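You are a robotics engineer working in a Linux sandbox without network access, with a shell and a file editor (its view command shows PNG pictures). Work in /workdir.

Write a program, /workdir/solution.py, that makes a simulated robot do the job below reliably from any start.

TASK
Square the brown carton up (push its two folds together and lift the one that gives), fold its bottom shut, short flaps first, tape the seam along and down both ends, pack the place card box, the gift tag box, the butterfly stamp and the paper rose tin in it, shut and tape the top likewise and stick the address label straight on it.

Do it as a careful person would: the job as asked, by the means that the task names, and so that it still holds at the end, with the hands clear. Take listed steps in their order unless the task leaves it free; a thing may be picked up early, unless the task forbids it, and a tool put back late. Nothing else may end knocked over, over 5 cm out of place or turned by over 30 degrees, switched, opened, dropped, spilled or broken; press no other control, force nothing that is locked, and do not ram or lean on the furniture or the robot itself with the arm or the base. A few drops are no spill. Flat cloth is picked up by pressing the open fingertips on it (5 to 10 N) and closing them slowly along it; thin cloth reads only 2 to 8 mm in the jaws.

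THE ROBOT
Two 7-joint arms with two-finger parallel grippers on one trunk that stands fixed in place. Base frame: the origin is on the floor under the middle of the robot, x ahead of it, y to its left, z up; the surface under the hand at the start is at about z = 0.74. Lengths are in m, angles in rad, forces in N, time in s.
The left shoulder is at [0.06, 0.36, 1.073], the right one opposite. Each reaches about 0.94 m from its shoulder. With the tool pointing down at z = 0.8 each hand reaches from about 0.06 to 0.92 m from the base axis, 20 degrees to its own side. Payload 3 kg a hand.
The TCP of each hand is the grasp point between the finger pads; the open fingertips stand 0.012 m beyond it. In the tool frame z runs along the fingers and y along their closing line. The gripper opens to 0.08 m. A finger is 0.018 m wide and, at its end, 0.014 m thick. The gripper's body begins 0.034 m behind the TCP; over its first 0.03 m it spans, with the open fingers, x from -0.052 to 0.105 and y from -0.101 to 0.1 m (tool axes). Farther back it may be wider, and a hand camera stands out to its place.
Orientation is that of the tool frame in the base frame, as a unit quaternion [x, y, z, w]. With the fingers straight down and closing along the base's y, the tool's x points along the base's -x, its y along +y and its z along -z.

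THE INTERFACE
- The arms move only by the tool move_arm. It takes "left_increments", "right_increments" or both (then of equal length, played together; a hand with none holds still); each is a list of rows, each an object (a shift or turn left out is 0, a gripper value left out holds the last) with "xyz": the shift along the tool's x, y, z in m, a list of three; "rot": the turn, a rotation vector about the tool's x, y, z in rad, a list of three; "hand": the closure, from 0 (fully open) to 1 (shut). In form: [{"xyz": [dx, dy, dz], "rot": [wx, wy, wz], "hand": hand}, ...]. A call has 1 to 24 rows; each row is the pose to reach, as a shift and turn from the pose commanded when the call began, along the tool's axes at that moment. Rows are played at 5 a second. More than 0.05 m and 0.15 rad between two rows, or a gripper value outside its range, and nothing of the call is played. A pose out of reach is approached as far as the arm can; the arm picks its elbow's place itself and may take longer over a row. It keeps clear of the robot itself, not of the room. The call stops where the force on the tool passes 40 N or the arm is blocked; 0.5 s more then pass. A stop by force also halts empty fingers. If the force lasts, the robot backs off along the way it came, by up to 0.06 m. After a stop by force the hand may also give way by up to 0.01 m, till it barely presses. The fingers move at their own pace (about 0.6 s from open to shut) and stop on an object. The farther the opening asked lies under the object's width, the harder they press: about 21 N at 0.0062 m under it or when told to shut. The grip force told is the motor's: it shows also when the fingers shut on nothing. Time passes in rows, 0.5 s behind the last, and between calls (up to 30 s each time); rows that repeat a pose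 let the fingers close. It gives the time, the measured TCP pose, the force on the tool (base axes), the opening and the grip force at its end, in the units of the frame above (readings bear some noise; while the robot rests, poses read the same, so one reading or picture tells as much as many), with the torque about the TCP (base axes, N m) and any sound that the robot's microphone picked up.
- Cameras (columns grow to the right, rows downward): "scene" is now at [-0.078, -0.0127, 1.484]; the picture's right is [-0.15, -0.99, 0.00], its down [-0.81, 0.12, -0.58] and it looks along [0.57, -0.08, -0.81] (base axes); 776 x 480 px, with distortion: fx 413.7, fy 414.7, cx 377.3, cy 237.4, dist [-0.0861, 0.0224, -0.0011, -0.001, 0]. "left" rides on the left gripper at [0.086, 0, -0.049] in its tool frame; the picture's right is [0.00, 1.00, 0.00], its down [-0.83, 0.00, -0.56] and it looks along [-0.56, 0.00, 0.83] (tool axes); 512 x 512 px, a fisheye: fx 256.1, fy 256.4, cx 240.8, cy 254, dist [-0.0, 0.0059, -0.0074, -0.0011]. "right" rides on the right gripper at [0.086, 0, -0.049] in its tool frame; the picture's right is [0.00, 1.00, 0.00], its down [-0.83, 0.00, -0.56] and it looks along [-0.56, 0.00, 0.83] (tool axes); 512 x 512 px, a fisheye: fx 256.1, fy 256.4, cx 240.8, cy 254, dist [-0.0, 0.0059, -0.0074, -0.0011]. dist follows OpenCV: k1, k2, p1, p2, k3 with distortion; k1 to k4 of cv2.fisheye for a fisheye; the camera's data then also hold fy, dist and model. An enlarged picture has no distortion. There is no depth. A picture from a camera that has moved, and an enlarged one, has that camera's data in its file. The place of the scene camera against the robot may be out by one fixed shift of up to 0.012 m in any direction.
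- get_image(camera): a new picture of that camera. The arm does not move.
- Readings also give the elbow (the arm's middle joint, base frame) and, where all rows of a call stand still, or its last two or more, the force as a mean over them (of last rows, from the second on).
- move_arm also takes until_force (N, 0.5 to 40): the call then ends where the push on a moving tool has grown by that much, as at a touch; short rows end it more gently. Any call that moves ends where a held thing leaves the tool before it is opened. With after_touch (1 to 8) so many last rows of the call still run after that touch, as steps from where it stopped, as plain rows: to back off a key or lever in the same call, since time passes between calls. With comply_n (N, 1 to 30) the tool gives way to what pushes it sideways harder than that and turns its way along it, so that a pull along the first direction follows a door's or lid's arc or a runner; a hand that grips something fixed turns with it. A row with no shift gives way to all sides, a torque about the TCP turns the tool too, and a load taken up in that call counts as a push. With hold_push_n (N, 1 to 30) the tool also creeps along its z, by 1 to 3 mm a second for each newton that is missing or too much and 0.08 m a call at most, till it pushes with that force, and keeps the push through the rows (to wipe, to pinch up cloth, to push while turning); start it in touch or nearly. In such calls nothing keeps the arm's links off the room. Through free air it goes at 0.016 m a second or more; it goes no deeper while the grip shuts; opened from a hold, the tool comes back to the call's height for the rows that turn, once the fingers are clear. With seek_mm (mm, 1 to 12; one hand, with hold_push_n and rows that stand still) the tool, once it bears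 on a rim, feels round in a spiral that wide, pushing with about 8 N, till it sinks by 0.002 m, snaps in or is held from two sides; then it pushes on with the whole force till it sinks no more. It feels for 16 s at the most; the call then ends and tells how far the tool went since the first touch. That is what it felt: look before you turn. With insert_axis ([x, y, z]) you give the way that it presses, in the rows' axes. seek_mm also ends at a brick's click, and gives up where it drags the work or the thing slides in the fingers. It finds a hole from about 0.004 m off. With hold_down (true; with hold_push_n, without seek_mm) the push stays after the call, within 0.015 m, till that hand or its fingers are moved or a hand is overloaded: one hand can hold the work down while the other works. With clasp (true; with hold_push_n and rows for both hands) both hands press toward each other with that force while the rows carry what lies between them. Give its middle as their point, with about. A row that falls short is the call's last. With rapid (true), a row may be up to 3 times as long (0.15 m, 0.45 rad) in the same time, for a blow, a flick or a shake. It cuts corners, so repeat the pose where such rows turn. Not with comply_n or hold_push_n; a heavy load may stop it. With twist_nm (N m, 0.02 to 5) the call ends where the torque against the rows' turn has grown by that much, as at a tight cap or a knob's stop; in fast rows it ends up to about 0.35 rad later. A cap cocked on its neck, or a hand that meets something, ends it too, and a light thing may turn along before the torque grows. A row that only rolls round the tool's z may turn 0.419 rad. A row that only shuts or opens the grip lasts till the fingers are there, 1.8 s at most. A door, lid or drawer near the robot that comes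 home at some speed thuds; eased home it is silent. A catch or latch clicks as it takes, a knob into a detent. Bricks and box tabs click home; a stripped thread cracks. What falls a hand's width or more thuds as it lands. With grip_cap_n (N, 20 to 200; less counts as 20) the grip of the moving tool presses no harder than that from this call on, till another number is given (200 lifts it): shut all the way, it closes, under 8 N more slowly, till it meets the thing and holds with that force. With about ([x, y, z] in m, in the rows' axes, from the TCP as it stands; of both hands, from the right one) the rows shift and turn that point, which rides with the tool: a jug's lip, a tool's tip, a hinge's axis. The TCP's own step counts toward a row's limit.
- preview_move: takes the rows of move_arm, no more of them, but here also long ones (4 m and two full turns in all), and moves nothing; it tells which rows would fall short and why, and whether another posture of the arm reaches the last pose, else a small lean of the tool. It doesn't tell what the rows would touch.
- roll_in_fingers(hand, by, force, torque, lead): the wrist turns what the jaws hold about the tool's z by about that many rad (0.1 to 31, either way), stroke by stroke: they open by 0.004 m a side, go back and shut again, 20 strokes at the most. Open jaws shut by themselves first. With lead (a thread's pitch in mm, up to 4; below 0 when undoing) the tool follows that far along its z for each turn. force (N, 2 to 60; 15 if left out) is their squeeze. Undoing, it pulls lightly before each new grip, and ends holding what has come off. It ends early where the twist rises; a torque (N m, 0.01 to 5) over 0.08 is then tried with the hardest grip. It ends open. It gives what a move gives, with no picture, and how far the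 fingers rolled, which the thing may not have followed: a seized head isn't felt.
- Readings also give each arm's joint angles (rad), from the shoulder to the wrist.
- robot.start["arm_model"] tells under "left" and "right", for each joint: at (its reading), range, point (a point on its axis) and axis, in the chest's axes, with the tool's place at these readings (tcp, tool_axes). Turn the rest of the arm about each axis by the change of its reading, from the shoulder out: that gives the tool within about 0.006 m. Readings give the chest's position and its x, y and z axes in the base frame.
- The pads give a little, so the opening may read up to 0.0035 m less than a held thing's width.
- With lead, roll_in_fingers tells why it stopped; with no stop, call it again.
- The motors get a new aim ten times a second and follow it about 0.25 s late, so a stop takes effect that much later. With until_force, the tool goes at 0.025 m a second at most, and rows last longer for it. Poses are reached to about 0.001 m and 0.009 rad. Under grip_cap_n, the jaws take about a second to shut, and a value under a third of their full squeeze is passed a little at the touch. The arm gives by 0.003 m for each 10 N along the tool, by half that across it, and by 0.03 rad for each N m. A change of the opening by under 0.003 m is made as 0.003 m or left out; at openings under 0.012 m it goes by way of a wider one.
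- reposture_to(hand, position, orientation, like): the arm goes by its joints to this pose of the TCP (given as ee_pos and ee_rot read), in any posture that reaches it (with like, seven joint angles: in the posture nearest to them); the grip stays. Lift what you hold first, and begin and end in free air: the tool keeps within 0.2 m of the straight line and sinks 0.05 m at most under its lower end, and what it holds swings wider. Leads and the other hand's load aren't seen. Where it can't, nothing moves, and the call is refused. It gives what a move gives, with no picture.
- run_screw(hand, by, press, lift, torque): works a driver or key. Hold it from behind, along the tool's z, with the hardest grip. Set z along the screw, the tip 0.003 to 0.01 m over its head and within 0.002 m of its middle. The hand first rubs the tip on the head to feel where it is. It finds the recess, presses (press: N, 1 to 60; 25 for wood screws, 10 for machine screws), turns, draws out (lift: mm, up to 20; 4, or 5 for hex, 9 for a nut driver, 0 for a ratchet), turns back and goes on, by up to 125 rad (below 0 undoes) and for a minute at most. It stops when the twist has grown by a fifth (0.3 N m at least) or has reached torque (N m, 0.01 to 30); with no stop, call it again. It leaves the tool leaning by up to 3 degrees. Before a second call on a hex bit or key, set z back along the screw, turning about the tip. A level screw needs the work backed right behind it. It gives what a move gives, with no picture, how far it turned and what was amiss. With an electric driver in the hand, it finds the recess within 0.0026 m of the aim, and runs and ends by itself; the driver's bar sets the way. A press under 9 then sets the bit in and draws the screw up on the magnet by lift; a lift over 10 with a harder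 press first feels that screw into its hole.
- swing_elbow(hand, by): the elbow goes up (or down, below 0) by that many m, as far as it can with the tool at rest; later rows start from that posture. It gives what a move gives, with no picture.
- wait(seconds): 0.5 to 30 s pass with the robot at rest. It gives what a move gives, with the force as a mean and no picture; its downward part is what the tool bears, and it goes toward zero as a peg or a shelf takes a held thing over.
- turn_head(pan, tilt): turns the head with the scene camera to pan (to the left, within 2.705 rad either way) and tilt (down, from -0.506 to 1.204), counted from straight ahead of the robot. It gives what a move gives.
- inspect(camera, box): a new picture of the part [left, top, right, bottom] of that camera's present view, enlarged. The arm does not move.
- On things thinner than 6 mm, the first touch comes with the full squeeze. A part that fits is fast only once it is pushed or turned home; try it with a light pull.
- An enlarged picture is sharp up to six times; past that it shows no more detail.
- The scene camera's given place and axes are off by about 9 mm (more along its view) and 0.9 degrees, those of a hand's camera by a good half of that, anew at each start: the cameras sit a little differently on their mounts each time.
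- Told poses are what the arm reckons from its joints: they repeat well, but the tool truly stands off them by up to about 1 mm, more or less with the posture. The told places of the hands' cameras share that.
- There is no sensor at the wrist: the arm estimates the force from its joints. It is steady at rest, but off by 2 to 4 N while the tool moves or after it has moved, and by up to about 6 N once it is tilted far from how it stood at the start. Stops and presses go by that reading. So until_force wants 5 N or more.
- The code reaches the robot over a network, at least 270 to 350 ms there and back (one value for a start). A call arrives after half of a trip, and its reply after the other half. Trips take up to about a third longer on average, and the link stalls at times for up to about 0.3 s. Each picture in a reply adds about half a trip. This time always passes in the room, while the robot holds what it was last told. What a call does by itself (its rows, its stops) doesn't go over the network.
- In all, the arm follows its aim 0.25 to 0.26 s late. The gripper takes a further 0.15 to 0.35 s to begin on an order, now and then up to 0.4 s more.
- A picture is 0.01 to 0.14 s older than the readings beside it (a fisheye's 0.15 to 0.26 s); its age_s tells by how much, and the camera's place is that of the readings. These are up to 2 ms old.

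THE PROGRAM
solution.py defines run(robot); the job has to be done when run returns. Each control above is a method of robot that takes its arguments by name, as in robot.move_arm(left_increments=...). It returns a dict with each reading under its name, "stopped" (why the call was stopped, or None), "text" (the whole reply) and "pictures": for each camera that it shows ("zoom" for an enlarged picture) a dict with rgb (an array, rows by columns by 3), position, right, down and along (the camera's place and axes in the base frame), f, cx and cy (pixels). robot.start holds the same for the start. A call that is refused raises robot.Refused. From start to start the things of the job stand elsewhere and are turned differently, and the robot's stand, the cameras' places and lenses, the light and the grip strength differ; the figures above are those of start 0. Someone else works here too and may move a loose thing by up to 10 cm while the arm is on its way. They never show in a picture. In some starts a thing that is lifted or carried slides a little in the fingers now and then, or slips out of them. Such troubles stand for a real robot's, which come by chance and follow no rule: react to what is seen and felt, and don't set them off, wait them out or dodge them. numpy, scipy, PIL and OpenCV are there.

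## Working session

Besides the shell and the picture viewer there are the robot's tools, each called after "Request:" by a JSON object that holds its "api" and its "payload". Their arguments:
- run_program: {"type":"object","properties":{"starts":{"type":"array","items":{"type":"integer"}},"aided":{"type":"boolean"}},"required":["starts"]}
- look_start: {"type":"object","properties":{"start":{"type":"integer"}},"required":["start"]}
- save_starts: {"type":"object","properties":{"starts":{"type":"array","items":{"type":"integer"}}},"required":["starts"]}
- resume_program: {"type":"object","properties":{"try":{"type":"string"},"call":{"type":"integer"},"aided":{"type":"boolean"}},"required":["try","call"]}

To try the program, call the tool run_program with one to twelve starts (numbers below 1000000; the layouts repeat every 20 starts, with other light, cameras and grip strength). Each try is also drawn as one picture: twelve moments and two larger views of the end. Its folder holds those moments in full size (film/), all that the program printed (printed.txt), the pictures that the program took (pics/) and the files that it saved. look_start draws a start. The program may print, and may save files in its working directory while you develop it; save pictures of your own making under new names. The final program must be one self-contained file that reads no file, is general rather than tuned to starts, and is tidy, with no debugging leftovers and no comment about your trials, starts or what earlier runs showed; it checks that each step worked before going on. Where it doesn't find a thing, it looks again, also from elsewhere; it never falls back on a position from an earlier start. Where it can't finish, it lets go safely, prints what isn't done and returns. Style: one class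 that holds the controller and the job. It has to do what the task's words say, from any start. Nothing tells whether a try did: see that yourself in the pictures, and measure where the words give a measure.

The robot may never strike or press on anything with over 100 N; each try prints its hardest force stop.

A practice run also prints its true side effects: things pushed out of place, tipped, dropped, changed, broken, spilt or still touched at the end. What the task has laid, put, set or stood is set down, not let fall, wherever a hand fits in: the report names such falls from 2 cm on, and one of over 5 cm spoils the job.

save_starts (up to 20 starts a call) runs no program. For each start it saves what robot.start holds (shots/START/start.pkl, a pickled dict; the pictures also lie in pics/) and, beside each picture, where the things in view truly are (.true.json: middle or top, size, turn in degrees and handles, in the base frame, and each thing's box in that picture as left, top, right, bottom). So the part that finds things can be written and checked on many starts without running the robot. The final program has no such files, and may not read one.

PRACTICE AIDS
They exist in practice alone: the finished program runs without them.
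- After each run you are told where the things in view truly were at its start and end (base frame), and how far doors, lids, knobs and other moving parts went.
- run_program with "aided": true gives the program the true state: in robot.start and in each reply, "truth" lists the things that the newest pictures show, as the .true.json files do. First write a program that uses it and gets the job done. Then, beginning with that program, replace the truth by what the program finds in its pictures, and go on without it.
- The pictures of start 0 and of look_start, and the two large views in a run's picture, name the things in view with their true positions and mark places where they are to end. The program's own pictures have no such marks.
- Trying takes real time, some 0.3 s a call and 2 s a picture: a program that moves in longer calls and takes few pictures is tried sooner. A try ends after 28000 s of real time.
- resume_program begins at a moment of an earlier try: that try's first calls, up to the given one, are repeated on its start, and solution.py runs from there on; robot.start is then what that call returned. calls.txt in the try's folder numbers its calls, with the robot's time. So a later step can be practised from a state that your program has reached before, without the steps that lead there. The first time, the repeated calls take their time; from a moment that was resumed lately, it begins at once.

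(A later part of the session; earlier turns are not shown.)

View /tmp/m.png

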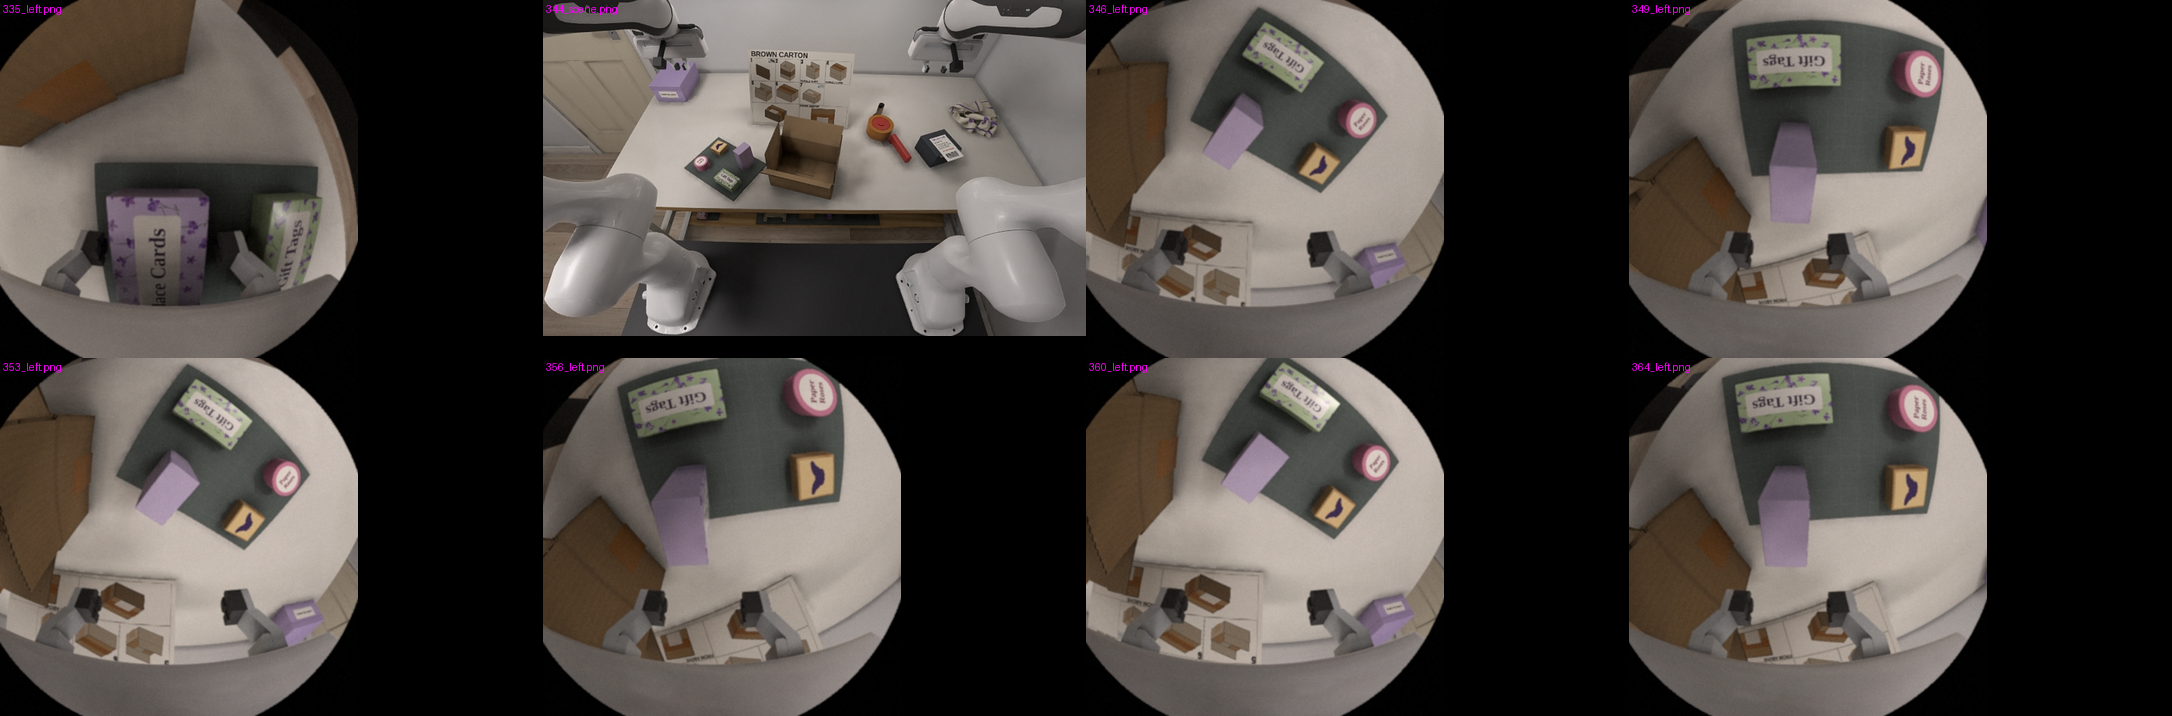

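```bash
cd /workdir; ls src; wc -l src/*; cat src/50_tape*
```

```text
00_head.py
10_move.py
20_see.py
22_find.py
25_room.py
30_poses.py
40_carton.py
50_tape.py
60_pack.py
70_label.py
90_run.py
   291 src/00_head.py
   244 src/10_move.py
    87 src/20_see.py
   181 src/22_find.py
    77 src/25_room.py
   140 src/30_poses.py
   288 src/40_carton.py
   282 src/50_tape.py
   106 src/60_pack.py
    81 src/70_label.py
    76 src/90_run.py
  1853 total
    # ------------------------------------------------------------------ the tape

    def sight(self, name, step, height, gap, onward, slack=1):
        """Hovers over a step onto a thing. Tells whether the hand's camera shows the thing where it was.

        With more slack, less of it has to show and it may be farther off."""
        (hand,), place = step, self.places[name]
        self.hover(place, step, height, gap, onward)
        if self.see(name, self.look(hand), shown=1 / slack):
            return apart(self.places[name], place) < 0.012 * slack
        self.rest()
        self.find(name)
        return False

    def grasp(self, name, step, width, onward=(), spare=0.022, tolerance=0.008):
        """Takes a step onto a thing and grips it. Gives up if the thing is elsewhere than it was."""
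        (hand,), opening, before = step, width + spare, backed(step, 0.04)
        if not self.sight(name, step, 0.09, opening, onward):
            return False
        place = self.places[name]
        self.play(place, before)
        if (self.play(place, step, pace=0.005, until_force=14)
                and self.see(name, self.look(hand), shown=0.7) and apart(self.places[name], place) < tolerance):
            self.places[name] = place
            self.grip(hand, 0)
            if abs(self.gap(hand) - width) < 0.006:
                return True
            self.grip(hand, opening)
        self.play(place, before, pace=0.01)
        return False

    def grippable(self, name, grasp, opening, carton):
        """Whether the hand has room for a grasp on a thing. If not, it drags the thing by its top to where it has."""
        (hand,), place, (foot, top) = grasp, self.places[name], DRAGGED[name]
        things = {*self.around_carton(), carton} - {name, self.stray, 'board'}
        places = self.grid(place, np.arange(-18, 19) * 0.007, np.arange(-18, 19) * 0.007, 0)
        room, way = self.room_to_grip(grasp, opening, places, things), apart(places, place)
        if room[way.argmin()] > -0.001:
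            return True
        level = self.on_board(places) if place[2] > TABLE else self.room_to_slide(foot, place, places, ['board'])
        room = np.min([room, level, self.room_to_slide(foot, place, places, things),
                       self.room(np.array([(*top[:2], -0.01, 0.02)]), places, ['table edge'])], axis=0)
        self.drag(name, hand, self.roomiest(places, room, 0.1 * way + self.cramp([grasp], places, 0.3) / 4), things)
        return False

    def drag(self, name, hand, goal, things):
        """Drags a thing to a place with the shut fingertips on its top, the hand turned clear of other things."""
        def merit(yaw, tilt):
            step = self.on_top(hand, top, yaw - place[3], tilt)
            room = min(*self.room(self.swept([step]), ends, things), 0.012,
                       *self.clearance(self.swept([step]), ends[:1], place, higher))
            return room - np.hypot(yaw / 4, tilt) / 8000 - self.cramp([step], ends, 0.28).max() / 4, yaw, tilt

        place, (_, top, *higher) = self.places[name], DRAGGED[name]
        ends = np.array([place, goal])
        _, yaw, tilt = max(merit(yaw, tilt) for yaw in range(-180, 180, 20) for tilt in (-55, -40, -20, 0, 20, 35))
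        step = self.on_top(hand, top, yaw - place[3], tilt)
        if self.sight(name, step, 0.09, 0, [placed(goal, step)], slack=2):
            self.play(self.places[name], shifted(step, 0.006 * Z), pace=0.005, until_force=10)
            self.press(hand, -Z, 10, 0.025)
            self.shift([hand], (goal - self.places[name])[:3], pace=0.005)
            self.places[name] = np.append(goal[:3], self.places[name][3])
            self.shift([hand], 0.03 * Z, pace=0.01)

    def gun_stand(self, steps, *others, home=None, work=np.zeros((0, 4))):
        """The nearest place for the gun, or the one nearest to home, with room for steps on it and for other work."""
        gun, things = self.places['gun'], {*self.around_carton(), *others} - {'gun'}
        places = self.grid(gun, np.arange(-26, 27) * 0.005, np.arange(-16, 17) * 0.005, np.arange(-2, 3) * 6)
        way = apart(places, gun)
        room = np.min([self.room_to_slide(GUN_FOOT, gun, places, things), self.room(self.swept(steps), places, things),
                       self.room(self.swept([self.on_handle()]), places, things) + (way == 0),
                       self.room(self.beads(disc(0, 0, 0.02, 0)), places, ['table edge']),
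                       self.room_left('gun', places, work)], axis=0)
        strain = 0.05 * way + self.cramp(steps, places, GUN_SPAN) / 4
        merit = np.minimum(room, 0.012) - (strain if home is None else apart(places, home) / 5)
        return gun if merit[way.argmin()] > merit.max() - 0.004 else places[merit.argmax()]

    def grasp_gun(self, step, onward):
        gripped = self.grasp('gun', step, HANDLE, onward)
        if gripped and apart(self.places['gun'], self.gun_left) > 0.025:
            self.gun_home = self.places['gun']  # someone else has put it there
        return gripped

    def slide_gun(self, choose):
        """Slides the gun over the table to the place that choose gives, unless it is there."""
        for _ in range(6):
            goal, step = choose(), self.on_handle()
            if apart(goal, self.places['gun']) == 0:
                return
            if self.grasp_gun(step, [placed(goal, step)]):
                self.play(goal, step, pace=0.006)
                self.grip('right', 2 * HANDLE)
                self.places['gun'] = self.gun_left = goal
                self.shift(['right'], 0.03 * Z)
                return
        raise RuntimeError('the gun could not be moved')

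    def over_gun(self, place, other):
        """The lowest step over the gun's place from which it can swing to another step and meet nothing."""
        (point, attitude), things = self.at_gun(*GUN_HELD)['right'], self.around_carton() - {'gun'}
        corners = np.vstack([block(*part[:4], z, count=3)[:, :3] for part in BULK['gun'] for z in (0, part[4])])
        balls = np.vstack([self.beads(attitude.inv().apply(corners - point)), HAND])
        for height in (0.12, 0.16, 0.2, 0.24):
            step = placed(place, {'right': (point + height * Z, attitude)})
            way = [{'right': blend(step['right'], other['right'], share)} for share in np.linspace(0, 1, 11)]
            if self.room(self.swept(way, balls), np.zeros((1, 4)), things)[0] > 0.025:
                break
        return step

    def take_gun(self, goal):
        """Picks the gun up and carries it to a step."""
        step = self.at_gun(*GUN_HELD)
        for _ in range(6):
            self.slide_gun(lambda: self.gun_stand([step], 'site', 'carton'))
            if self.grasp_gun(step, [self.over_gun(self.places['gun'], goal), goal]):
                self.held['right'], self.gun_left = 'gun', self.places['gun']
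                self.shift(['right'], 0.04 * Z, pace=0.008)
                return self.move(self.over_gun(self.places['gun'], goal), goal)
        raise RuntimeError('the gun could not be gripped')

    def put_gun_down(self):
        place, step = self.gun_left, self.at_gun(*GUN_HELD)
        if self.lowering:
            self.carry('right', *self.lowering[:2])
            self.move(*self.lowering[2:], pace=0.012)
        else:
            self.carry('right', self.over_gun(place, self.aim), placed(place, shifted(step, 0.05 * Z)))
            self.play(place, shifted(step, -0.002 * Z), pace=0.0025, until_force=14)
        del self.held['right']
        self.places['gun'], self.lowering = place, None
        self.grip('right', 2 * HANDLE)
        self.move(backed({'right': self.aim['right']}, 0.06), pace=0.02)

    def ground_gun(self):
        """Lowers a gun that sits too badly in the fingers to be carried, and lays it on its plate beside the carton."""
        _, flat = self.at_gun(*GUN_HELD)['right']
        yaw = np.degrees(np.arctan2(*(self.aim['right'][1] * flat.inv()).apply(X)[1::-1]))
        self.shift(['right'], (0.05, -0.03, 0), pace=0.005, until_force=12)
        self.shift(['right'], (TABLE + 0.11 - self.aim['right'][0][2]) * Z, pace=0.005, until_force=12)
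        self.move({'right': (self.aim['right'][0], turn(Z, yaw) * flat)}, until_force=12, roughly=True)
        self.lose('right', 'gun')
        self.grip('right', 0.08)
        self.move(backed({'right': self.aim['right']}, 0.06), pace=0.02, roughly=True)

    def topple_gun(self):
        """Pulls a gun that stands on its roll over: onto its plate, unless there is more room on the other side."""
        place, things = self.places['tipped gun'], {*self.around_carton(), 'carton'} - {'gun'}
        lies = self.beads(block(-0.05, 0.12, -0.05, 0.05, 0.03))
        side = max((-1, 1), key=lambda side: side / -50 + min(
            self.room(lies, within(place, (0, side * 0.08, 0, 0))[None], [*things, 'table edge'])[0], 0))
        self.drag('tipped gun', 'right', within(place, (0, side * 0.07, 0, 0)), things)
        self.rest()

    def right_gun(self, name):
        """Leaves the fallen gun if it lies well near its stand; else slides it there, or lifts it if it has to."""
        place, stand, things = self.places[name], self.gun_left, {*self.around_carton(), 'carton'} - {'gun'}
        free = abs(place[3] - stand[3]) < 70 and self.room_to_slide(GUN_FOOT, place, stand[None], things)[0] > 0
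        if name == 'gun' and apart(place, stand) < 0.06:
            self.gun_left = place
        elif name == 'gun' and free:
            self.gun_left = place
            self.slide_gun(lambda: stand)
            self.rest()
        else:
            self.retrieve_gun(name)

    def retrieve_gun(self, name):
        """Lifts the fallen gun by its butt, so that it hangs nose down, and lays it right side up near its stand."""
        def plan(facing):
            step = shifted(self.at_butt(facing), -DROOP * Z * (name != 'gun'))
            laid = facing if name == 'gun' else -facing
            arc = [self.at_butt(laid, angle) for angle in range(80, -1, -8)]
            self.places['gun'] = self.gun_left
            goal = self.gun_stand(arc[::2], 'carton')
            merit = sum(min(self.room(self.swept([end]), there, things)[0], 0.01) - self.cramp([end], there, 0.3)[0]
                        for end, there in ((step, place[None]), (arc[-1], goal[None])))
            return merit, facing, step, goal, course(goal, [self.hanging(laid, 0), shifted(arc[0], 0.03 * Z), *arc])

        things = {*self.around_carton(), 'carton'} - {'gun'}
        for _ in range(5):
            place = self.places[name]
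            _, facing, step, goal, lowering = max(plan(1), plan(-1))
            self.places['gun'] = self.places[name] = place
            lifted, plumb = course(place, [self.hanging(facing, HANG), self.hanging(facing, 0)])
            way = [lifted, plumb, *self.swivel(plumb, lowering[0])]
            if (self.grippable(name, step, 2 * HANDLE, 'carton')
                    and self.grasp(name, step, HANDLE, way + lowering, tolerance=0.035)):
                self.held['right'], self.gun_left, self.lowering = 'gun', goal, lowering
                self.move(lifted, pace=0.012)
                self.move(*way[1:], pace=0.02)
                self.put_gun_down()
                self.rest()
                self.gun_left = self.find('gun')
                return
        raise RuntimeError('the fallen gun could not be gripped')

    @staticmethod
    def swivel(start, end):
        """Steps between two of the right hand, which points down, that turn it the way round that its wrist allows."""
        (point, attitude), (goal, _) = start['right'], end['right']
        first, last = (np.degrees(np.arctan2(*step['right'][1].apply(X)[1::-1])) for step in (start, end))
        angle = wrap(last - 280) - wrap(first - 280)
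        return [{'right': (point + share * (goal - point), turn(Z, share * angle) * attitude)}
                for share in (0.33, 0.67)]

    def tidy_gun(self):
        """Brings the gun back to where it belongs."""
        for _ in range(2):
            if apart(self.find('gun'), self.gun_home) > 0.025:
                self.slide_gun(lambda: self.gun_stand([self.on_handle()], 'carton', home=self.gun_home))
                self.rest()

    def hold_shut(self, mid):
        """Presses the long flaps down with the left hand, on the half of the seam that is not taped next."""
        top = mid + LID
        place = self.approach('carton', self.on_seam(top), 0.11, 0.08)
        self.play(place, self.on_seam(top + 0.06), pace=0.012)
        self.play(place, self.on_seam(top + 0.008), pace=0.005, gap=0.06)
        self.held['left'], self.shapes = 'flaps', standing(mid, 90)
        self.see('carton', self.look('scene', place), 0.03, shown=0.5)
        self.shapes = standing(mid, 42) + standing(mid, 90)

    def release_flaps(self):
        del self.held['left']
        self.shift(['left'], 0.06 * Z, pace=0.01)

    def stroke(self, top):
        """Rolls tape from the middle of the seam to its right end and on down the end wall."""
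        def steps(*rows):
            return [placed(place, self.with_roller(along, top + height, lean)) for along, height, lean in rows]

        def roll(*rows, pace):
            self.move(*steps(*rows), pace=pace)

        place = self.places['carton']
        self.take_gun(shifted(*steps((0.17, 0.08, 45)), 0.07 * X))  # well in from the table's edge
        whole = steps((-0.012, 0.04, 30), (-0.012, 0, 30), (0.111, 0, 50), (0.125, 0, 80), (0.118, -0.06, 80),
                      (0.21, 0.04, 55))
        self.prepare('right', self.aim['right'], whole, most=0.8)
        roll((-0.012, 0.04, 30), pace=0.045)
        roll((-0.012, 0.017, 30), pace=0.006)
        level = 0.017 - self.press('right', -Z, 7.5, 0.025)
        roll((0.04, level, 35), (0.08, level, 43), (0.111, level, 50), pace=0.01)
        roll((0.119, level + 0.001, 65), (0.125, level, 80), (0.129, level - 0.004, 80), (0.129, level - 0.011, 80),
             pace=0.004)
        wall = 0.129 - self.press('right', heading(place[3] + 90), 6, 0.022)
        roll((wall, level - 0.06, 80), (wall, level - 0.06, 80), (wall + 0.01, level - 0.06, 80), pace=0.005)
        roll((0.17, -0.03, 72), (0.21, 0.04, 55), pace=0.02)

    def taped(self, top):
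        """Whether the tape, which is redder than the card, covers the right half of the seam and runs down the end."""
        self.hover(self.places['carton'], {'right': (np.array([0, -0.15, top]), frame(-Z, -Y))}, 0.1, 0.08)
        picture = self.look('right')
        if not self.see('carton', picture):
            return False
        rgb = cv2.GaussianBlur(picture['rgb'].astype(np.float32), (0, 0), 1) / picture['white']
        redness = np.log((rgb[..., 0] + 0.02) / (rgb[..., 1] + 0.02))
        line = np.array([(0, -y, top) for y in np.arange(0, 0.106, 0.005)]
                        + [(0, -END, top - depth) for depth in np.arange(0.012, 0.046, 0.004)])
        tints = {x: self.sample(picture, redness, spot(self.places['carton'], line + x * X))
                 for x in (-0.042, -0.011, 0.011, 0.042)}
        lead = np.minimum(tints[-0.011] - tints[-0.042], tints[0.011] - tints[0.042])
        return median_filter(lead, 3).min() > 0.06

    def tape_half(self, mid):
        for _ in range(3):
            if self.taped(mid + LID):
                return self.leave(self.places['carton'], standing(mid, 90), 0)
            self.rest()
            self.fetch(mid)
            self.hold_shut(mid)
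            self.stroke(mid + LID)
            self.put_gun_down()
            self.release_flaps()
            self.rest(['left'])
        raise RuntimeError('the tape does not hold')

    def taping(self, mid):
        """The arm can roll tape toward the right only, so the carton is turned for the second half of the seam."""
        return (lambda: self.tape_half(mid), lambda: self.turn_on(mid, 1, 100, -80),
                lambda: self.turn_on(mid, -1, 0, 0), lambda: self.tape_half(mid))
```

```bash
cd /workdir; cat src/60_pack*; cat src/00_head*
```

```text
    # ------------------------------------------------------------------ the goods

    def grasps(self, name, cartons):
        """The ways round in which a thing can be gripped, and their merits with the open carton at each of the places.

        What counts is room for the hand, reach, and little turning on the way to the carton."""
        (length, width, _), place, steps, merits = GOODS[name], self.places[name], [], []
        for yaw in range(0, 360, 180 if length > width else 90 if SEARCH[name][0] else 15):
            steps.append(placed(np.array([0, 0, 0, yaw]), self.at_goods(name)))
            step = placed(place, steps[-1])
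            hand = self.swept([step, backed(step, 0.04)])
            room = np.minimum(self.room_left('open carton', cartons, hand),
                              self.room(hand, np.zeros((1, 4)), ['leaflet']))
            stretch = max(np.linalg.norm(wrist('left', step['left'])) - 0.76, 0)
            merits.append(np.minimum(room, 0.02) - abs(wrap(place[3] + yaw - 165)) / 20000 - stretch)
        return steps, np.array(merits)

    def best_grasp(self, name):
        """The best way round as things lie now, when the fingers also have to get down between the goods."""
        steps, merits = self.grasps(name, self.places['carton'][None])
        place, others = self.places[name][None], self.around_carton() - {name, 'board'}
        rooms = [self.room_to_grip(step, GOODS[name][1] + SPARE, place, others) for step in steps]
        return steps[np.argmax(merits + 3 * np.minimum(rooms, 0))]

    def overlook(self, name):
        """A picture from above a thing, in which the goods that are still to be packed are found anew."""
        self.hover(np.zeros(4), self.view('left', name), 0, 0.08)
        picture = self.look('left')
        for other in GOODS.keys() & self.places.keys() - {self.stray}:
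            self.see(other, picture, shown=1.5)
        return picture

    def take(self, name):
        """Grips a thing and lifts it. The more often that fails, the more room is made around it."""
        for failures in range(6):
            step, width = self.best_grasp(name), GOODS[name][1]
            if (self.grippable(name, step, width + SPARE * (1 + failures / 2), 'open carton')
                    and self.grasp(name, step, width, spare=SPARE)):
                self.held['left'] = name
                return self.shift(['left'], 0.04 * Z, pace=0.01)
            self.overlook(name)
        raise RuntimeError(f'the {name} could not be gripped')

    def set_down(self, step):
        """Lowers what the left hand carries until it stands, at about this step, and lets go."""
        self.move(shifted(step, 0.025 * Z), pace=0.015)
        self.move(shifted(step, -0.002 * Z), pace=0.002, until_force=6)
        self.grip('left', GOODS[self.held.pop('left')][1] + 0.012)
        self.shift(['left'], 0.03 * Z, pace=0.01)
        self.rise(['left'])

    def pack(self, name):
        if name in self.places:
            _, _, x, z = STOWAGE[name]
            stowed = placed(np.array([x, 0, z, 180]), self.at_goods(name))
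            self.fetch(UPRIGHT)
            self.take(name)
            self.set_down(placed(self.approach('carton', stowed, 0.2 - z, None), stowed))
            del self.places[name]

    def shows_outside(self):
        """Whether the stray thing shows on the table around where it slipped, from afar or from above."""
        slip, carton = self.places[self.stray], self.places['carton']
        for camera in ('scene', 'left'):
            if camera == 'left':
                beside = max((slip - carton)[:3] @ heading(carton[3] + 90), END + 0.03)
                self.hover(carton, {'left': (np.array([0.03, beside, 0.3]), DOWN)}, 0, 0.08)
            _, score = self.lie(self.look(camera), 0.25, 0.008)
            room = self.room(UNDERFOOT, self.places[self.stray][None], ['carton', 'leaflet', 'table edge'])[0]
            if score > 0.4 and room > 0:
                return True
            self.places[self.stray] = slip
        return False

    def topple(self, name, failures):
        """Grips a thing that stands on its edge, leans it past its balance to the side with more room, and lets go."""
        def leant(angle):
            pivot, spin = np.sign(angle) * width / 2 * Y, turn(X, -angle)
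            return {'left': (pivot + spin.apply((height - 0.003) * Z - pivot) + 0.003 * Z, spin * attitude)}

        (_, height, width), place = GOODS[self.stray], self.places[name]
        attitude = frame(-Z, -np.copysign(1, heading(place[3])[0]) * X)
        others = {*self.around_carton(), 'carton'} - {self.stray, 'board'}
        angle = max((-42, 42), key=lambda angle: self.room(self.swept([leant(angle)]), place[None], others)[0])
        if (self.grippable(name, leant(0), width + SPARE * (1 + failures), 'open carton')
                and self.grasp(name, leant(0), width, [placed(place, leant(angle))], SPARE, 0.02)):
            leaning_over = [leant(share * angle) for share in (0.25, 0.5, 0.75, 1)]
            self.play(self.places[name], *leaning_over, pace=0.004, until_force=12)
            self.grip('left', width + 0.025)
            self.move(backed({'left': self.aim['left']}, 0.05), pace=0.01)
        self.rest(['left'])

    def lay_flat(self):
        """Looks from above at the stray thing, and topples it if it has landed on its edge."""
        for failures in range(6):
            name, _ = self.lie(self.overlook(self.stray), 0.07, 0.006)
            if name == self.stray:
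                return
            self.topple(name, failures)
        raise RuntimeError(f'the {self.stray} does not lie flat')

    def put_back(self, name):
        place, step = self.places[name], self.best_grasp(name)
        self.hover(place, step, 0.06, None)
        self.set_down(placed(place, step))

"""Squares up, tapes, packs and labels a carton with two arms.

Lengths are in m and angles in degrees (joint angles in rad). A hand's pose is (position, Rotation) and a step
is {hand: pose}. A thing's place is (x, y, z, yaw), with z the level that it stands on. The carton's own frame
has y along its seam, so that x points away from the robot at a yaw of 0.
"""
import re

import cv2
import numpy as np
from scipy.ndimage import map_coordinates, median_filter
from scipy.optimize import least_squares
from scipy.spatial.transform import Rotation

X, Y, Z = np.eye(3)
SIDE = {'left': 1, 'right': -1}
OTHER = {'left': 'right', 'right': 'left'}
AXES = ('right', 'down', 'along')
TABLE = 0.74
SHOULDER = np.array([0.06, 0.36, 1.073])  # the left one
END, FLANK = 0.113, 0.078  # half the carton's length and width
BOTTOM_UP, UPRIGHT = 0.127, 0.053  # how high the middle of its walls is, standing on its flaps or on its bottom
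HINGE, LID = 0.0465, 0.053  # how far the short flaps' creases and the shut flaps' faces are from that middle
FEEDER = 0.075  # how high the label lies in its own frame
DROOP = 0.005  # how much lower the handle of an upturned gun is, midway in its rocking on the hub
SPREAD = 44  # how far long flaps lean out after they have been bent level
TIP, TIP_EDGE, WRIST = np.array([(0, 0, 0.0123), (0.0088, 0, 0.0123), (0, 0, -0.207)])  # in the tool frame
BATCH = 500  # how many places are weighed at a time, which bounds the memory in use


def unit(v):
    return np.asarray(v, float) / np.linalg.norm(v)


def turn(axis, angle):
    return Rotation.from_rotvec(unit(axis) * np.radians(angle))


def heading(yaw):
    return turn(Z, yaw).apply(X)


def wrap(angle, period=360):
    return (angle + period / 2) % period - period / 2


def frame(z, x):
    """The tool frame with its fingers along z and its camera toward x."""
    z = unit(z)
    x = unit(x - z * (x @ z))
    return Rotation.from_matrix(np.c_[x, np.cross(z, x), z])


DOWN = frame(-Z, -X)


def bring(part, point, attitude):
    """The pose that brings a part of the tool to a point."""
    return np.asarray(point, float) - attitude.apply(part), attitude


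def blend(pose, other, share):
    """The pose at a share of the straight way from one pose to another."""
    spin = (pose[1].inv() * other[1]).as_rotvec()
    return pose[0] + share * (other[0] - pose[0]), pose[1] * Rotation.from_rotvec(share * spin)


def rows_through(start, steps, pace=0.045):
    """Rows that take the hands from one step through others in straight lines, by pace m at the most."""
    last, rows = start, []
    for step in steps:
        goal = {**last, **step}
        count = max(1, *(int(np.ceil(max(np.linalg.norm(goal[hand][0] - point) / pace,
                                         (attitude.inv() * goal[hand][1]).magnitude() / 0.14)))
                         for hand, (point, attitude) in last.items()))
        rows += [{hand: blend(last[hand], goal[hand], k / count) for hand in start} for k in range(1, count + 1)]
        last = rows[-1]
    return rows


def apart(place, other):
    """The distance between places, with a degree of yaw counted as 2 mm."""
    return np.linalg.norm((place - other) * (1, 1, 0, 0.002), axis=-1)


def spot(place, points):
    """Points of a thing's frame in the base frame."""
    return place[:3] + turn(Z, place[3]).apply(points)


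def placed(place, step):
    """A step of a thing's frame in the base frame."""
    return {hand: (spot(place, point), turn(Z, place[3]) * attitude) for hand, (point, attitude) in step.items()}


def course(place, steps):
    return [placed(place, step) for step in steps]


def within(place, inner):
    """A place of a thing's frame in the base frame."""
    return np.append(spot(place, inner[:3]), place[3] + inner[3])


def shifted(step, shift):
    return {hand: (point + shift, attitude) for hand, (point, attitude) in step.items()}


def backed(step, way):
    """A step drawn back along the fingers."""
    return {hand: bring(way * Z, *pose) for hand, pose in step.items()}


def wrist(hand, pose):
    """Where the wrist is from its shoulder."""
    return pose[0] + pose[1].apply(WRIST) - SHOULDER * (1, SIDE[hand], 1)


def overhead(step, height=1.05):
    """A step raised to a height, and drawn forward or inward where a wrist would be too near a shoulder."""
    raised = {}
    for hand, (point, attitude) in step.items():
        x, y, _ = wrist(hand, (point, attitude))
        clear_x, clear_y = np.sqrt(np.maximum(0.36 ** 2 - np.square([y, x]), 0))
        forward, inward = max(clear_x - x, 0), max(clear_y - SIDE[hand] * y - 2 * SHOULDER[1], 0)
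        raised[hand] = (point + (forward, SIDE[hand] * inward, max(height - point[2], 0)), attitude)
    return raised


def edge(start, end, z, drop=0.0, count=8):
    """Outline rows (point, outward normal, height of the face below) of an edge with the thing on its left."""
    (x0, y0), (x1, y1) = start, end
    normal = unit([y1 - y0, x0 - x1, 0])
    return np.array([[x0 + (x1 - x0) * t, y0 + (y1 - y0) * t, z, *normal, drop]
                     for t in (np.arange(count) + 1) / (count + 1)])


def block(x0, x1, y0, y1, z, drop=0.0, count=8):
    corners = [(x0, y0), (x1, y0), (x1, y1), (x0, y1)]
    return np.vstack([edge(corners[i - 1], corners[i], z, drop, count) for i in range(4)])


def disc(x, y, radius, z, drop=0.0, count=24):
    normals = [heading(360 * k / count) for k in range(count)]
    return np.array([[x + radius * n[0], y + radius * n[1], z, *n, drop] for n in normals])


def lying(reach, *angles):
    """Corners of the carton on its side, for each angle of its end walls. Its middle counts where it is held."""
    return [np.array([(x, y - 0.8 * up[1], 0.003 + z) + k * up for x in (-BOTTOM_UP, reach) for k in (0, 1)
                      for y, z in ((-END, 0), (END, 0), (-0.108, 0.006 * k - 0.003), (0.108, 0.006 * k - 0.003))])
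            for up in (turn(X, -angle).apply(-0.15 * Y) for angle in angles)]


def standing(mid, fold, short_flaps=False):
    """Corners of the standing carton for each shear that it may have.

    Its long flaps are folded in by an angle, and its short ones may still stand up."""
    rim = (0.0765 - 0.075 * np.sin(np.radians(fold)), 0.108, mid + 0.051 + 0.075 * np.cos(np.radians(fold)))
    corners = [rim] + [(x, y, z) for x, y in ((FLANK, 0.108), (0.073, END)) for z in (0.002, mid + 0.05)]
    if short_flaps:
        corners.append((0.072, END, mid + 0.122))
    return [np.array([(a * x, b * y + shear * a * x, z) for x, y, z in corners for a in (-1, 1) for b in (-1, 1)])
            for shear in (-0.04, 0, 0.04)]


def leaning(outline, angle, pivot=(0, 0, 0), at=(0, 0, 0)):
    """An outline turned about a pivot so that it rises along x at that angle, and put with that pivot at a point."""
    rise = turn(Y, -angle)
    return np.c_[at + rise.apply(outline[:, :3] - pivot), rise.apply(outline[:, 3:6]), outline[:, 6]]


def handle(end):
    """The outline of the gun's handle, from its butt to where it goes out of sight."""
    return np.vstack([edge((-0.055, -0.011), (end, -0.011), 0.04, 0.022),
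                      edge((end, 0.011), (-0.055, 0.011), 0.04, 0.022),
                      edge((-0.0615, 0.008), (-0.0615, -0.008), 0.039, 0.02)])


def wheel(radius, width):
    """The outline of a roll that stands on its rim, with its axis along y."""
    rims = [(radius * np.sin(angle), side * width / 2, radius + rise, 0, side, 0, 2 * rise) for side in (-1, 1)
            for angle in np.linspace(-1.1, 1.1, 12) for rise in [radius * np.cos(angle)]]
    return np.vstack([rims, edge((-0.9 * radius, width / 2), (-0.9 * radius, -width / 2), 1.4 * radius, 0.8 * radius)])


# What is looked for: its colour and its outline in its own frame, and perhaps those of a second part.
LOOKS = {
    'flat carton': ('brown', np.vstack([
        edge((0.127, -0.26), (0.127, -0.04), 0.011, 0.008, 9), edge((0.127, -0.04), (0.127, 0.11), 0.004, 0.004, 6),
        edge((-0.127, 0.11), (-0.127, -0.11), 0.006, 0.006, 9), edge((-0.125, -0.11), (-0.125, -0.26), 0.009, 0.005, 6),
        edge((0.05, 0.111), (-0.05, 0.111), 0.008, 0.008, 10),
        edge((-0.05, -0.261), (0.05, -0.261), 0.012, 0.008, 10)])),
    'gun': ('red', np.vstack([handle(0.07), disc(0.1268, 0.026, 0.036, 0.054)])),
    'upturned gun': ('red', leaning(handle(0.06), 2.7, (0, 0, 0.029), (0, 0, 0.029 - DROOP)),
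                     'brown', disc(0.1268, -0.026, 0.052, 0.055, 0.052, count=48)[28:45]),
    'tipped gun': ('red', leaning(np.vstack([edge((-0.055, -0.0175), (0.065, -0.0175), 0.009, 0.018, 16),
                                             edge((0.065, 0.0175), (-0.055, 0.0175), 0.009, 0.018, 16)]),
                                  23, (0.1268, 0, -0.026), (0, 0, 0.052)), 'brown', wheel(0.052, 0.05)),
    'label': ('light', np.vstack([
        edge((-0.025, -0.038), (0.057, -0.038), 0.075), edge((0.057, -0.038), (0.057, 0.038), 0.075),
        edge((0.057, 0.038), (-0.025, 0.038), 0.075)])),
    'laid label': ('light', block(-0.057, 0.057, -0.038, 0.038, FEEDER)),
    'feeder': ('dark', block(-0.039, 0.079, -0.06, 0.06, 0.075, 0.075)),
    'board': ('dark', block(-0.095, 0.095, -0.13, 0.13, 0.006, 0.006)),
    'table edge': ('light', edge((0, 0.4), (0, -0.4), 0, count=40)),
    'wall': ('dark', edge((0.4, 0), (-0.25, 0), 0, count=50)),
    'leaflet': ('brown', leaning(np.vstack([
        disc(0.049, 0.104, 0.04, 0, count=12), block(0.006, 0.079, -0.146, -0.049, 0, count=3)]
        + [disc(0.138, y, 0.036, 0, count=10) for y in (0.15, 0.05, -0.05)]), 67)),
    'place card box': ('purple', block(-0.05, 0.05, -0.0275, 0.0275, 0.032, 0.032)),
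    'gift tag box': ('green', block(-0.0425, 0.0425, -0.025, 0.025, 0.028, 0.028)),
    'butterfly stamp': ('brown red', block(-0.025, 0.025, -0.025, 0.025, 0.026, 0.022)),
    'paper rose tin': ('pink', disc(0, 0, 0.026, 0.032, 0.032)),
    'finger pads': ('dark', np.vstack([
        edge((0.0063, 0.041), (0.0063, 0.051), 0.0123, count=5),
        edge((-0.0055, 0.04), (0.0063, 0.04), 0.0123, count=5),
        edge((0.0063, -0.051), (0.0063, -0.041), 0.0123, count=5),
        edge((0.0063, -0.04), (-0.0055, -0.04), 0.0123, count=5)])),
}
# By how much each may be turned from where it is expected, and the least share of its outline that has to show.
SEARCH = {'flat carton': (40, 0.3), 'carton': (30, 0.38), 'gun': (35, 0.45), 'upturned gun': (35, 0.35),
          'tipped gun': (35, 0.4),
          'label': (15, 0.6), 'laid label': (30, 0.4), 'feeder': (45, 0.35), 'board': (90, 0.35),
          'table edge': (15, 0.4), 'leaflet': (25, 0.15), 'place card box': (90, 0.35), 'gift tag box': (90, 0.22),
          'butterfly stamp': (45, 0.4), 'paper rose tin': (0, 0.35)}
# Hue (degrees from red toward yellow) and the saturation from which a pixel counts fully.
HUES = {'brown': (31, 0.35), 'red': (0, 0.45), 'purple': (-94, 0.13), 'green': (90, 0.16), 'pink': (-24, 0.25)}

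# What is packed, in order: its length, width and height.
GOODS = {'place card box': (0.1, 0.055, 0.032), 'gift tag box': (0.085, 0.05, 0.028),
         'butterfly stamp': (0.05, 0.05, 0.026), 'paper rose tin': (0.052, 0.052, 0.032)}
SPARE = 0.016  # how much wider than that the fingers open

LOOKS.update({f'tipped {name}': (LOOKS[name][0], block(-a / 2, a / 2, -c / 2, c / 2, 0.94 * b, 0.9 * b))
              for name, (a, b, c) in GOODS.items()})
SEARCH.update({f'tipped {name}': (90, 0.22) for name in GOODS})

# How each is packed: the hand's pitch, where it grips along the thing, and the thing's x and z in the carton.
# The hand fits in on the middle line only, and the short flaps swing in beside it, so the things are stacked.
STOWAGE = {'place card box': (30, 0.014, -0.012, 0.003), 'gift tag box': (25, 0, -0.012, 0.035),
           'butterfly stamp': (25, 0, -0.04, 0.063), 'paper rose tin': (10, 0, 0.016, 0.063)}

# How the carton is clasped for each quarter turn: its extent (x from, x to, z from, z to) about the middle of its
# walls, the point (x, z) on the end walls that is held, and the roll of the hands at the start.
STAND_UP = ((-0.127, 0.127, -0.078, 0.078), (-0.018, 0.045), -45)
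LAY_DOWN = ((-0.078, 0.078, -0.127, 0.053), (-0.045, 0.018), -45)
SET_UPRIGHT = ((-0.127, 0.053, -0.078, 0.078), (-0.052, 0.046), -90)
# The hand's tilt and grasp point, in the gun's frame, at which the palm keeps the heavy nose from sinking.
GUN_HELD = (34.2, (0.057, 0, 0.0378))
GUN_SPAN = 0.31  # how far from its shoulder the wrist has to be for that
HANDLE = 0.022
HANG = 40  # how far from plumb the pads' friction holds a gun that hangs by its butt
ROLLER, NOSE, BUTT = np.array([(0.2357, -0.0314, 0.029), (0.247, 0, 0), (-0.045, 0, 0.029)])
# The label's place in the carton's frame: along the seam, in the middle of the front flap, by then the far one.
LABEL_PLACE = np.array([0.038, 0, UPRIGHT + LID - FEEDER, 90])

# The joint angles at rest, from the shoulder out, and the leeway at a limit over which its strain falls to a third.
AT_REST = (-1.58, 0.59, 1.7, 2.04, -0.62, 1.26, 0.37)
LEEWAY = 0.1

# The room that things take, as blocks (x from, x to, y from, y to, height) in their own frames.
BULK = {
    'gun': [(-0.063, 0.08, -0.012, 0.012, 0.044), (0.075, 0.179, 0.004, 0.048, 0.058),
            (0.09, 0.164, -0.012, 0.064, 0.058), (0.105, 0.149, -0.026, 0.078, 0.058),
            (0.16, 0.247, -0.044, 0.0, 0.056)],
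    'flat carton': [(-0.127, 0.127, -0.26, 0.11, 0.012)],
    'carton': [(-FLANK, FLANK, -END, END, 0.22)],
    'open carton': [(-0.13, 0.13, -0.108, 0.108, 0.157), (-FLANK, FLANK, -0.117, 0.117, 0.177)],
    'site': [(-x, x, -y, y, 0) for x, y in ((0.137, 0.05), (0.1, 0.1), (0.05, 0.137))],
    'feeder': [(-0.057, 0.079, -0.06, 0.06, 0.077)],
    'board': [(-0.095, 0.095, -0.13, 0.13, 0.006)],
    'table edge': [(-1, 0, -1, 1, 0)],
    'leaflet': [(0.014 * k, 0.2, -0.21, 0.21, 0.033 * (k + 1)) for k in range(8)],
    **{name: [(-a / 2, a / 2, -b / 2, b / 2, c)] for name, (a, b, c) in GOODS.items()},
}
GUN_FOOT = np.vstack([block(*part[:4], 0, count=3) for part in BULK['gun']])
UNDERFOOT = np.array([(0, 0, -0.01, 0)])  # a point below a thing's middle, which lies inside whatever it stands on
# What may have to be dragged: the outline on which it slides, the point that is pressed, and blocks that rise above it.
DRAGGED = {'gun': (GUN_FOOT, (0.12, 0, 0.058)), 'upturned gun': (GUN_FOOT[:, :3] * (1, -1, 1), (0.12, 0, 0.058)),
           'tipped gun': (block(-0.05, 0.11, -0.028, 0.028, 0), (0, 0, 0.104), (0.045, 0.11, -0.12, 0.12, 0.175)),
           **{name: (outline[:, :3] * (1, 1, 0), outline[:, :3].mean(0))
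              for name, (_, outline, *_) in LOOKS.items() if name.endswith(tuple(GOODS))}}
# The hand and the wrist as balls (x, y, z, radius) in the tool frame.
HAND = np.array([(0, y, 0, 0.012) for y in (-0.025, 0.025)]
                + [(0, y, z, 0.026) for y in (-0.08, -0.04, 0, 0.04, 0.08) for z in (-0.057, -0.084)]
                + [(-0.036, 0, -0.055, 0.018), (0.09, 0, -0.065, 0.023)]
                + [(0, y, -0.128, 0.028) for y in (-0.075, -0.05, 0.05, 0.075)]
                + [(0, 0, -z, 0.045) for z in (0.13, 0.17, 0.21, 0.25)])
```

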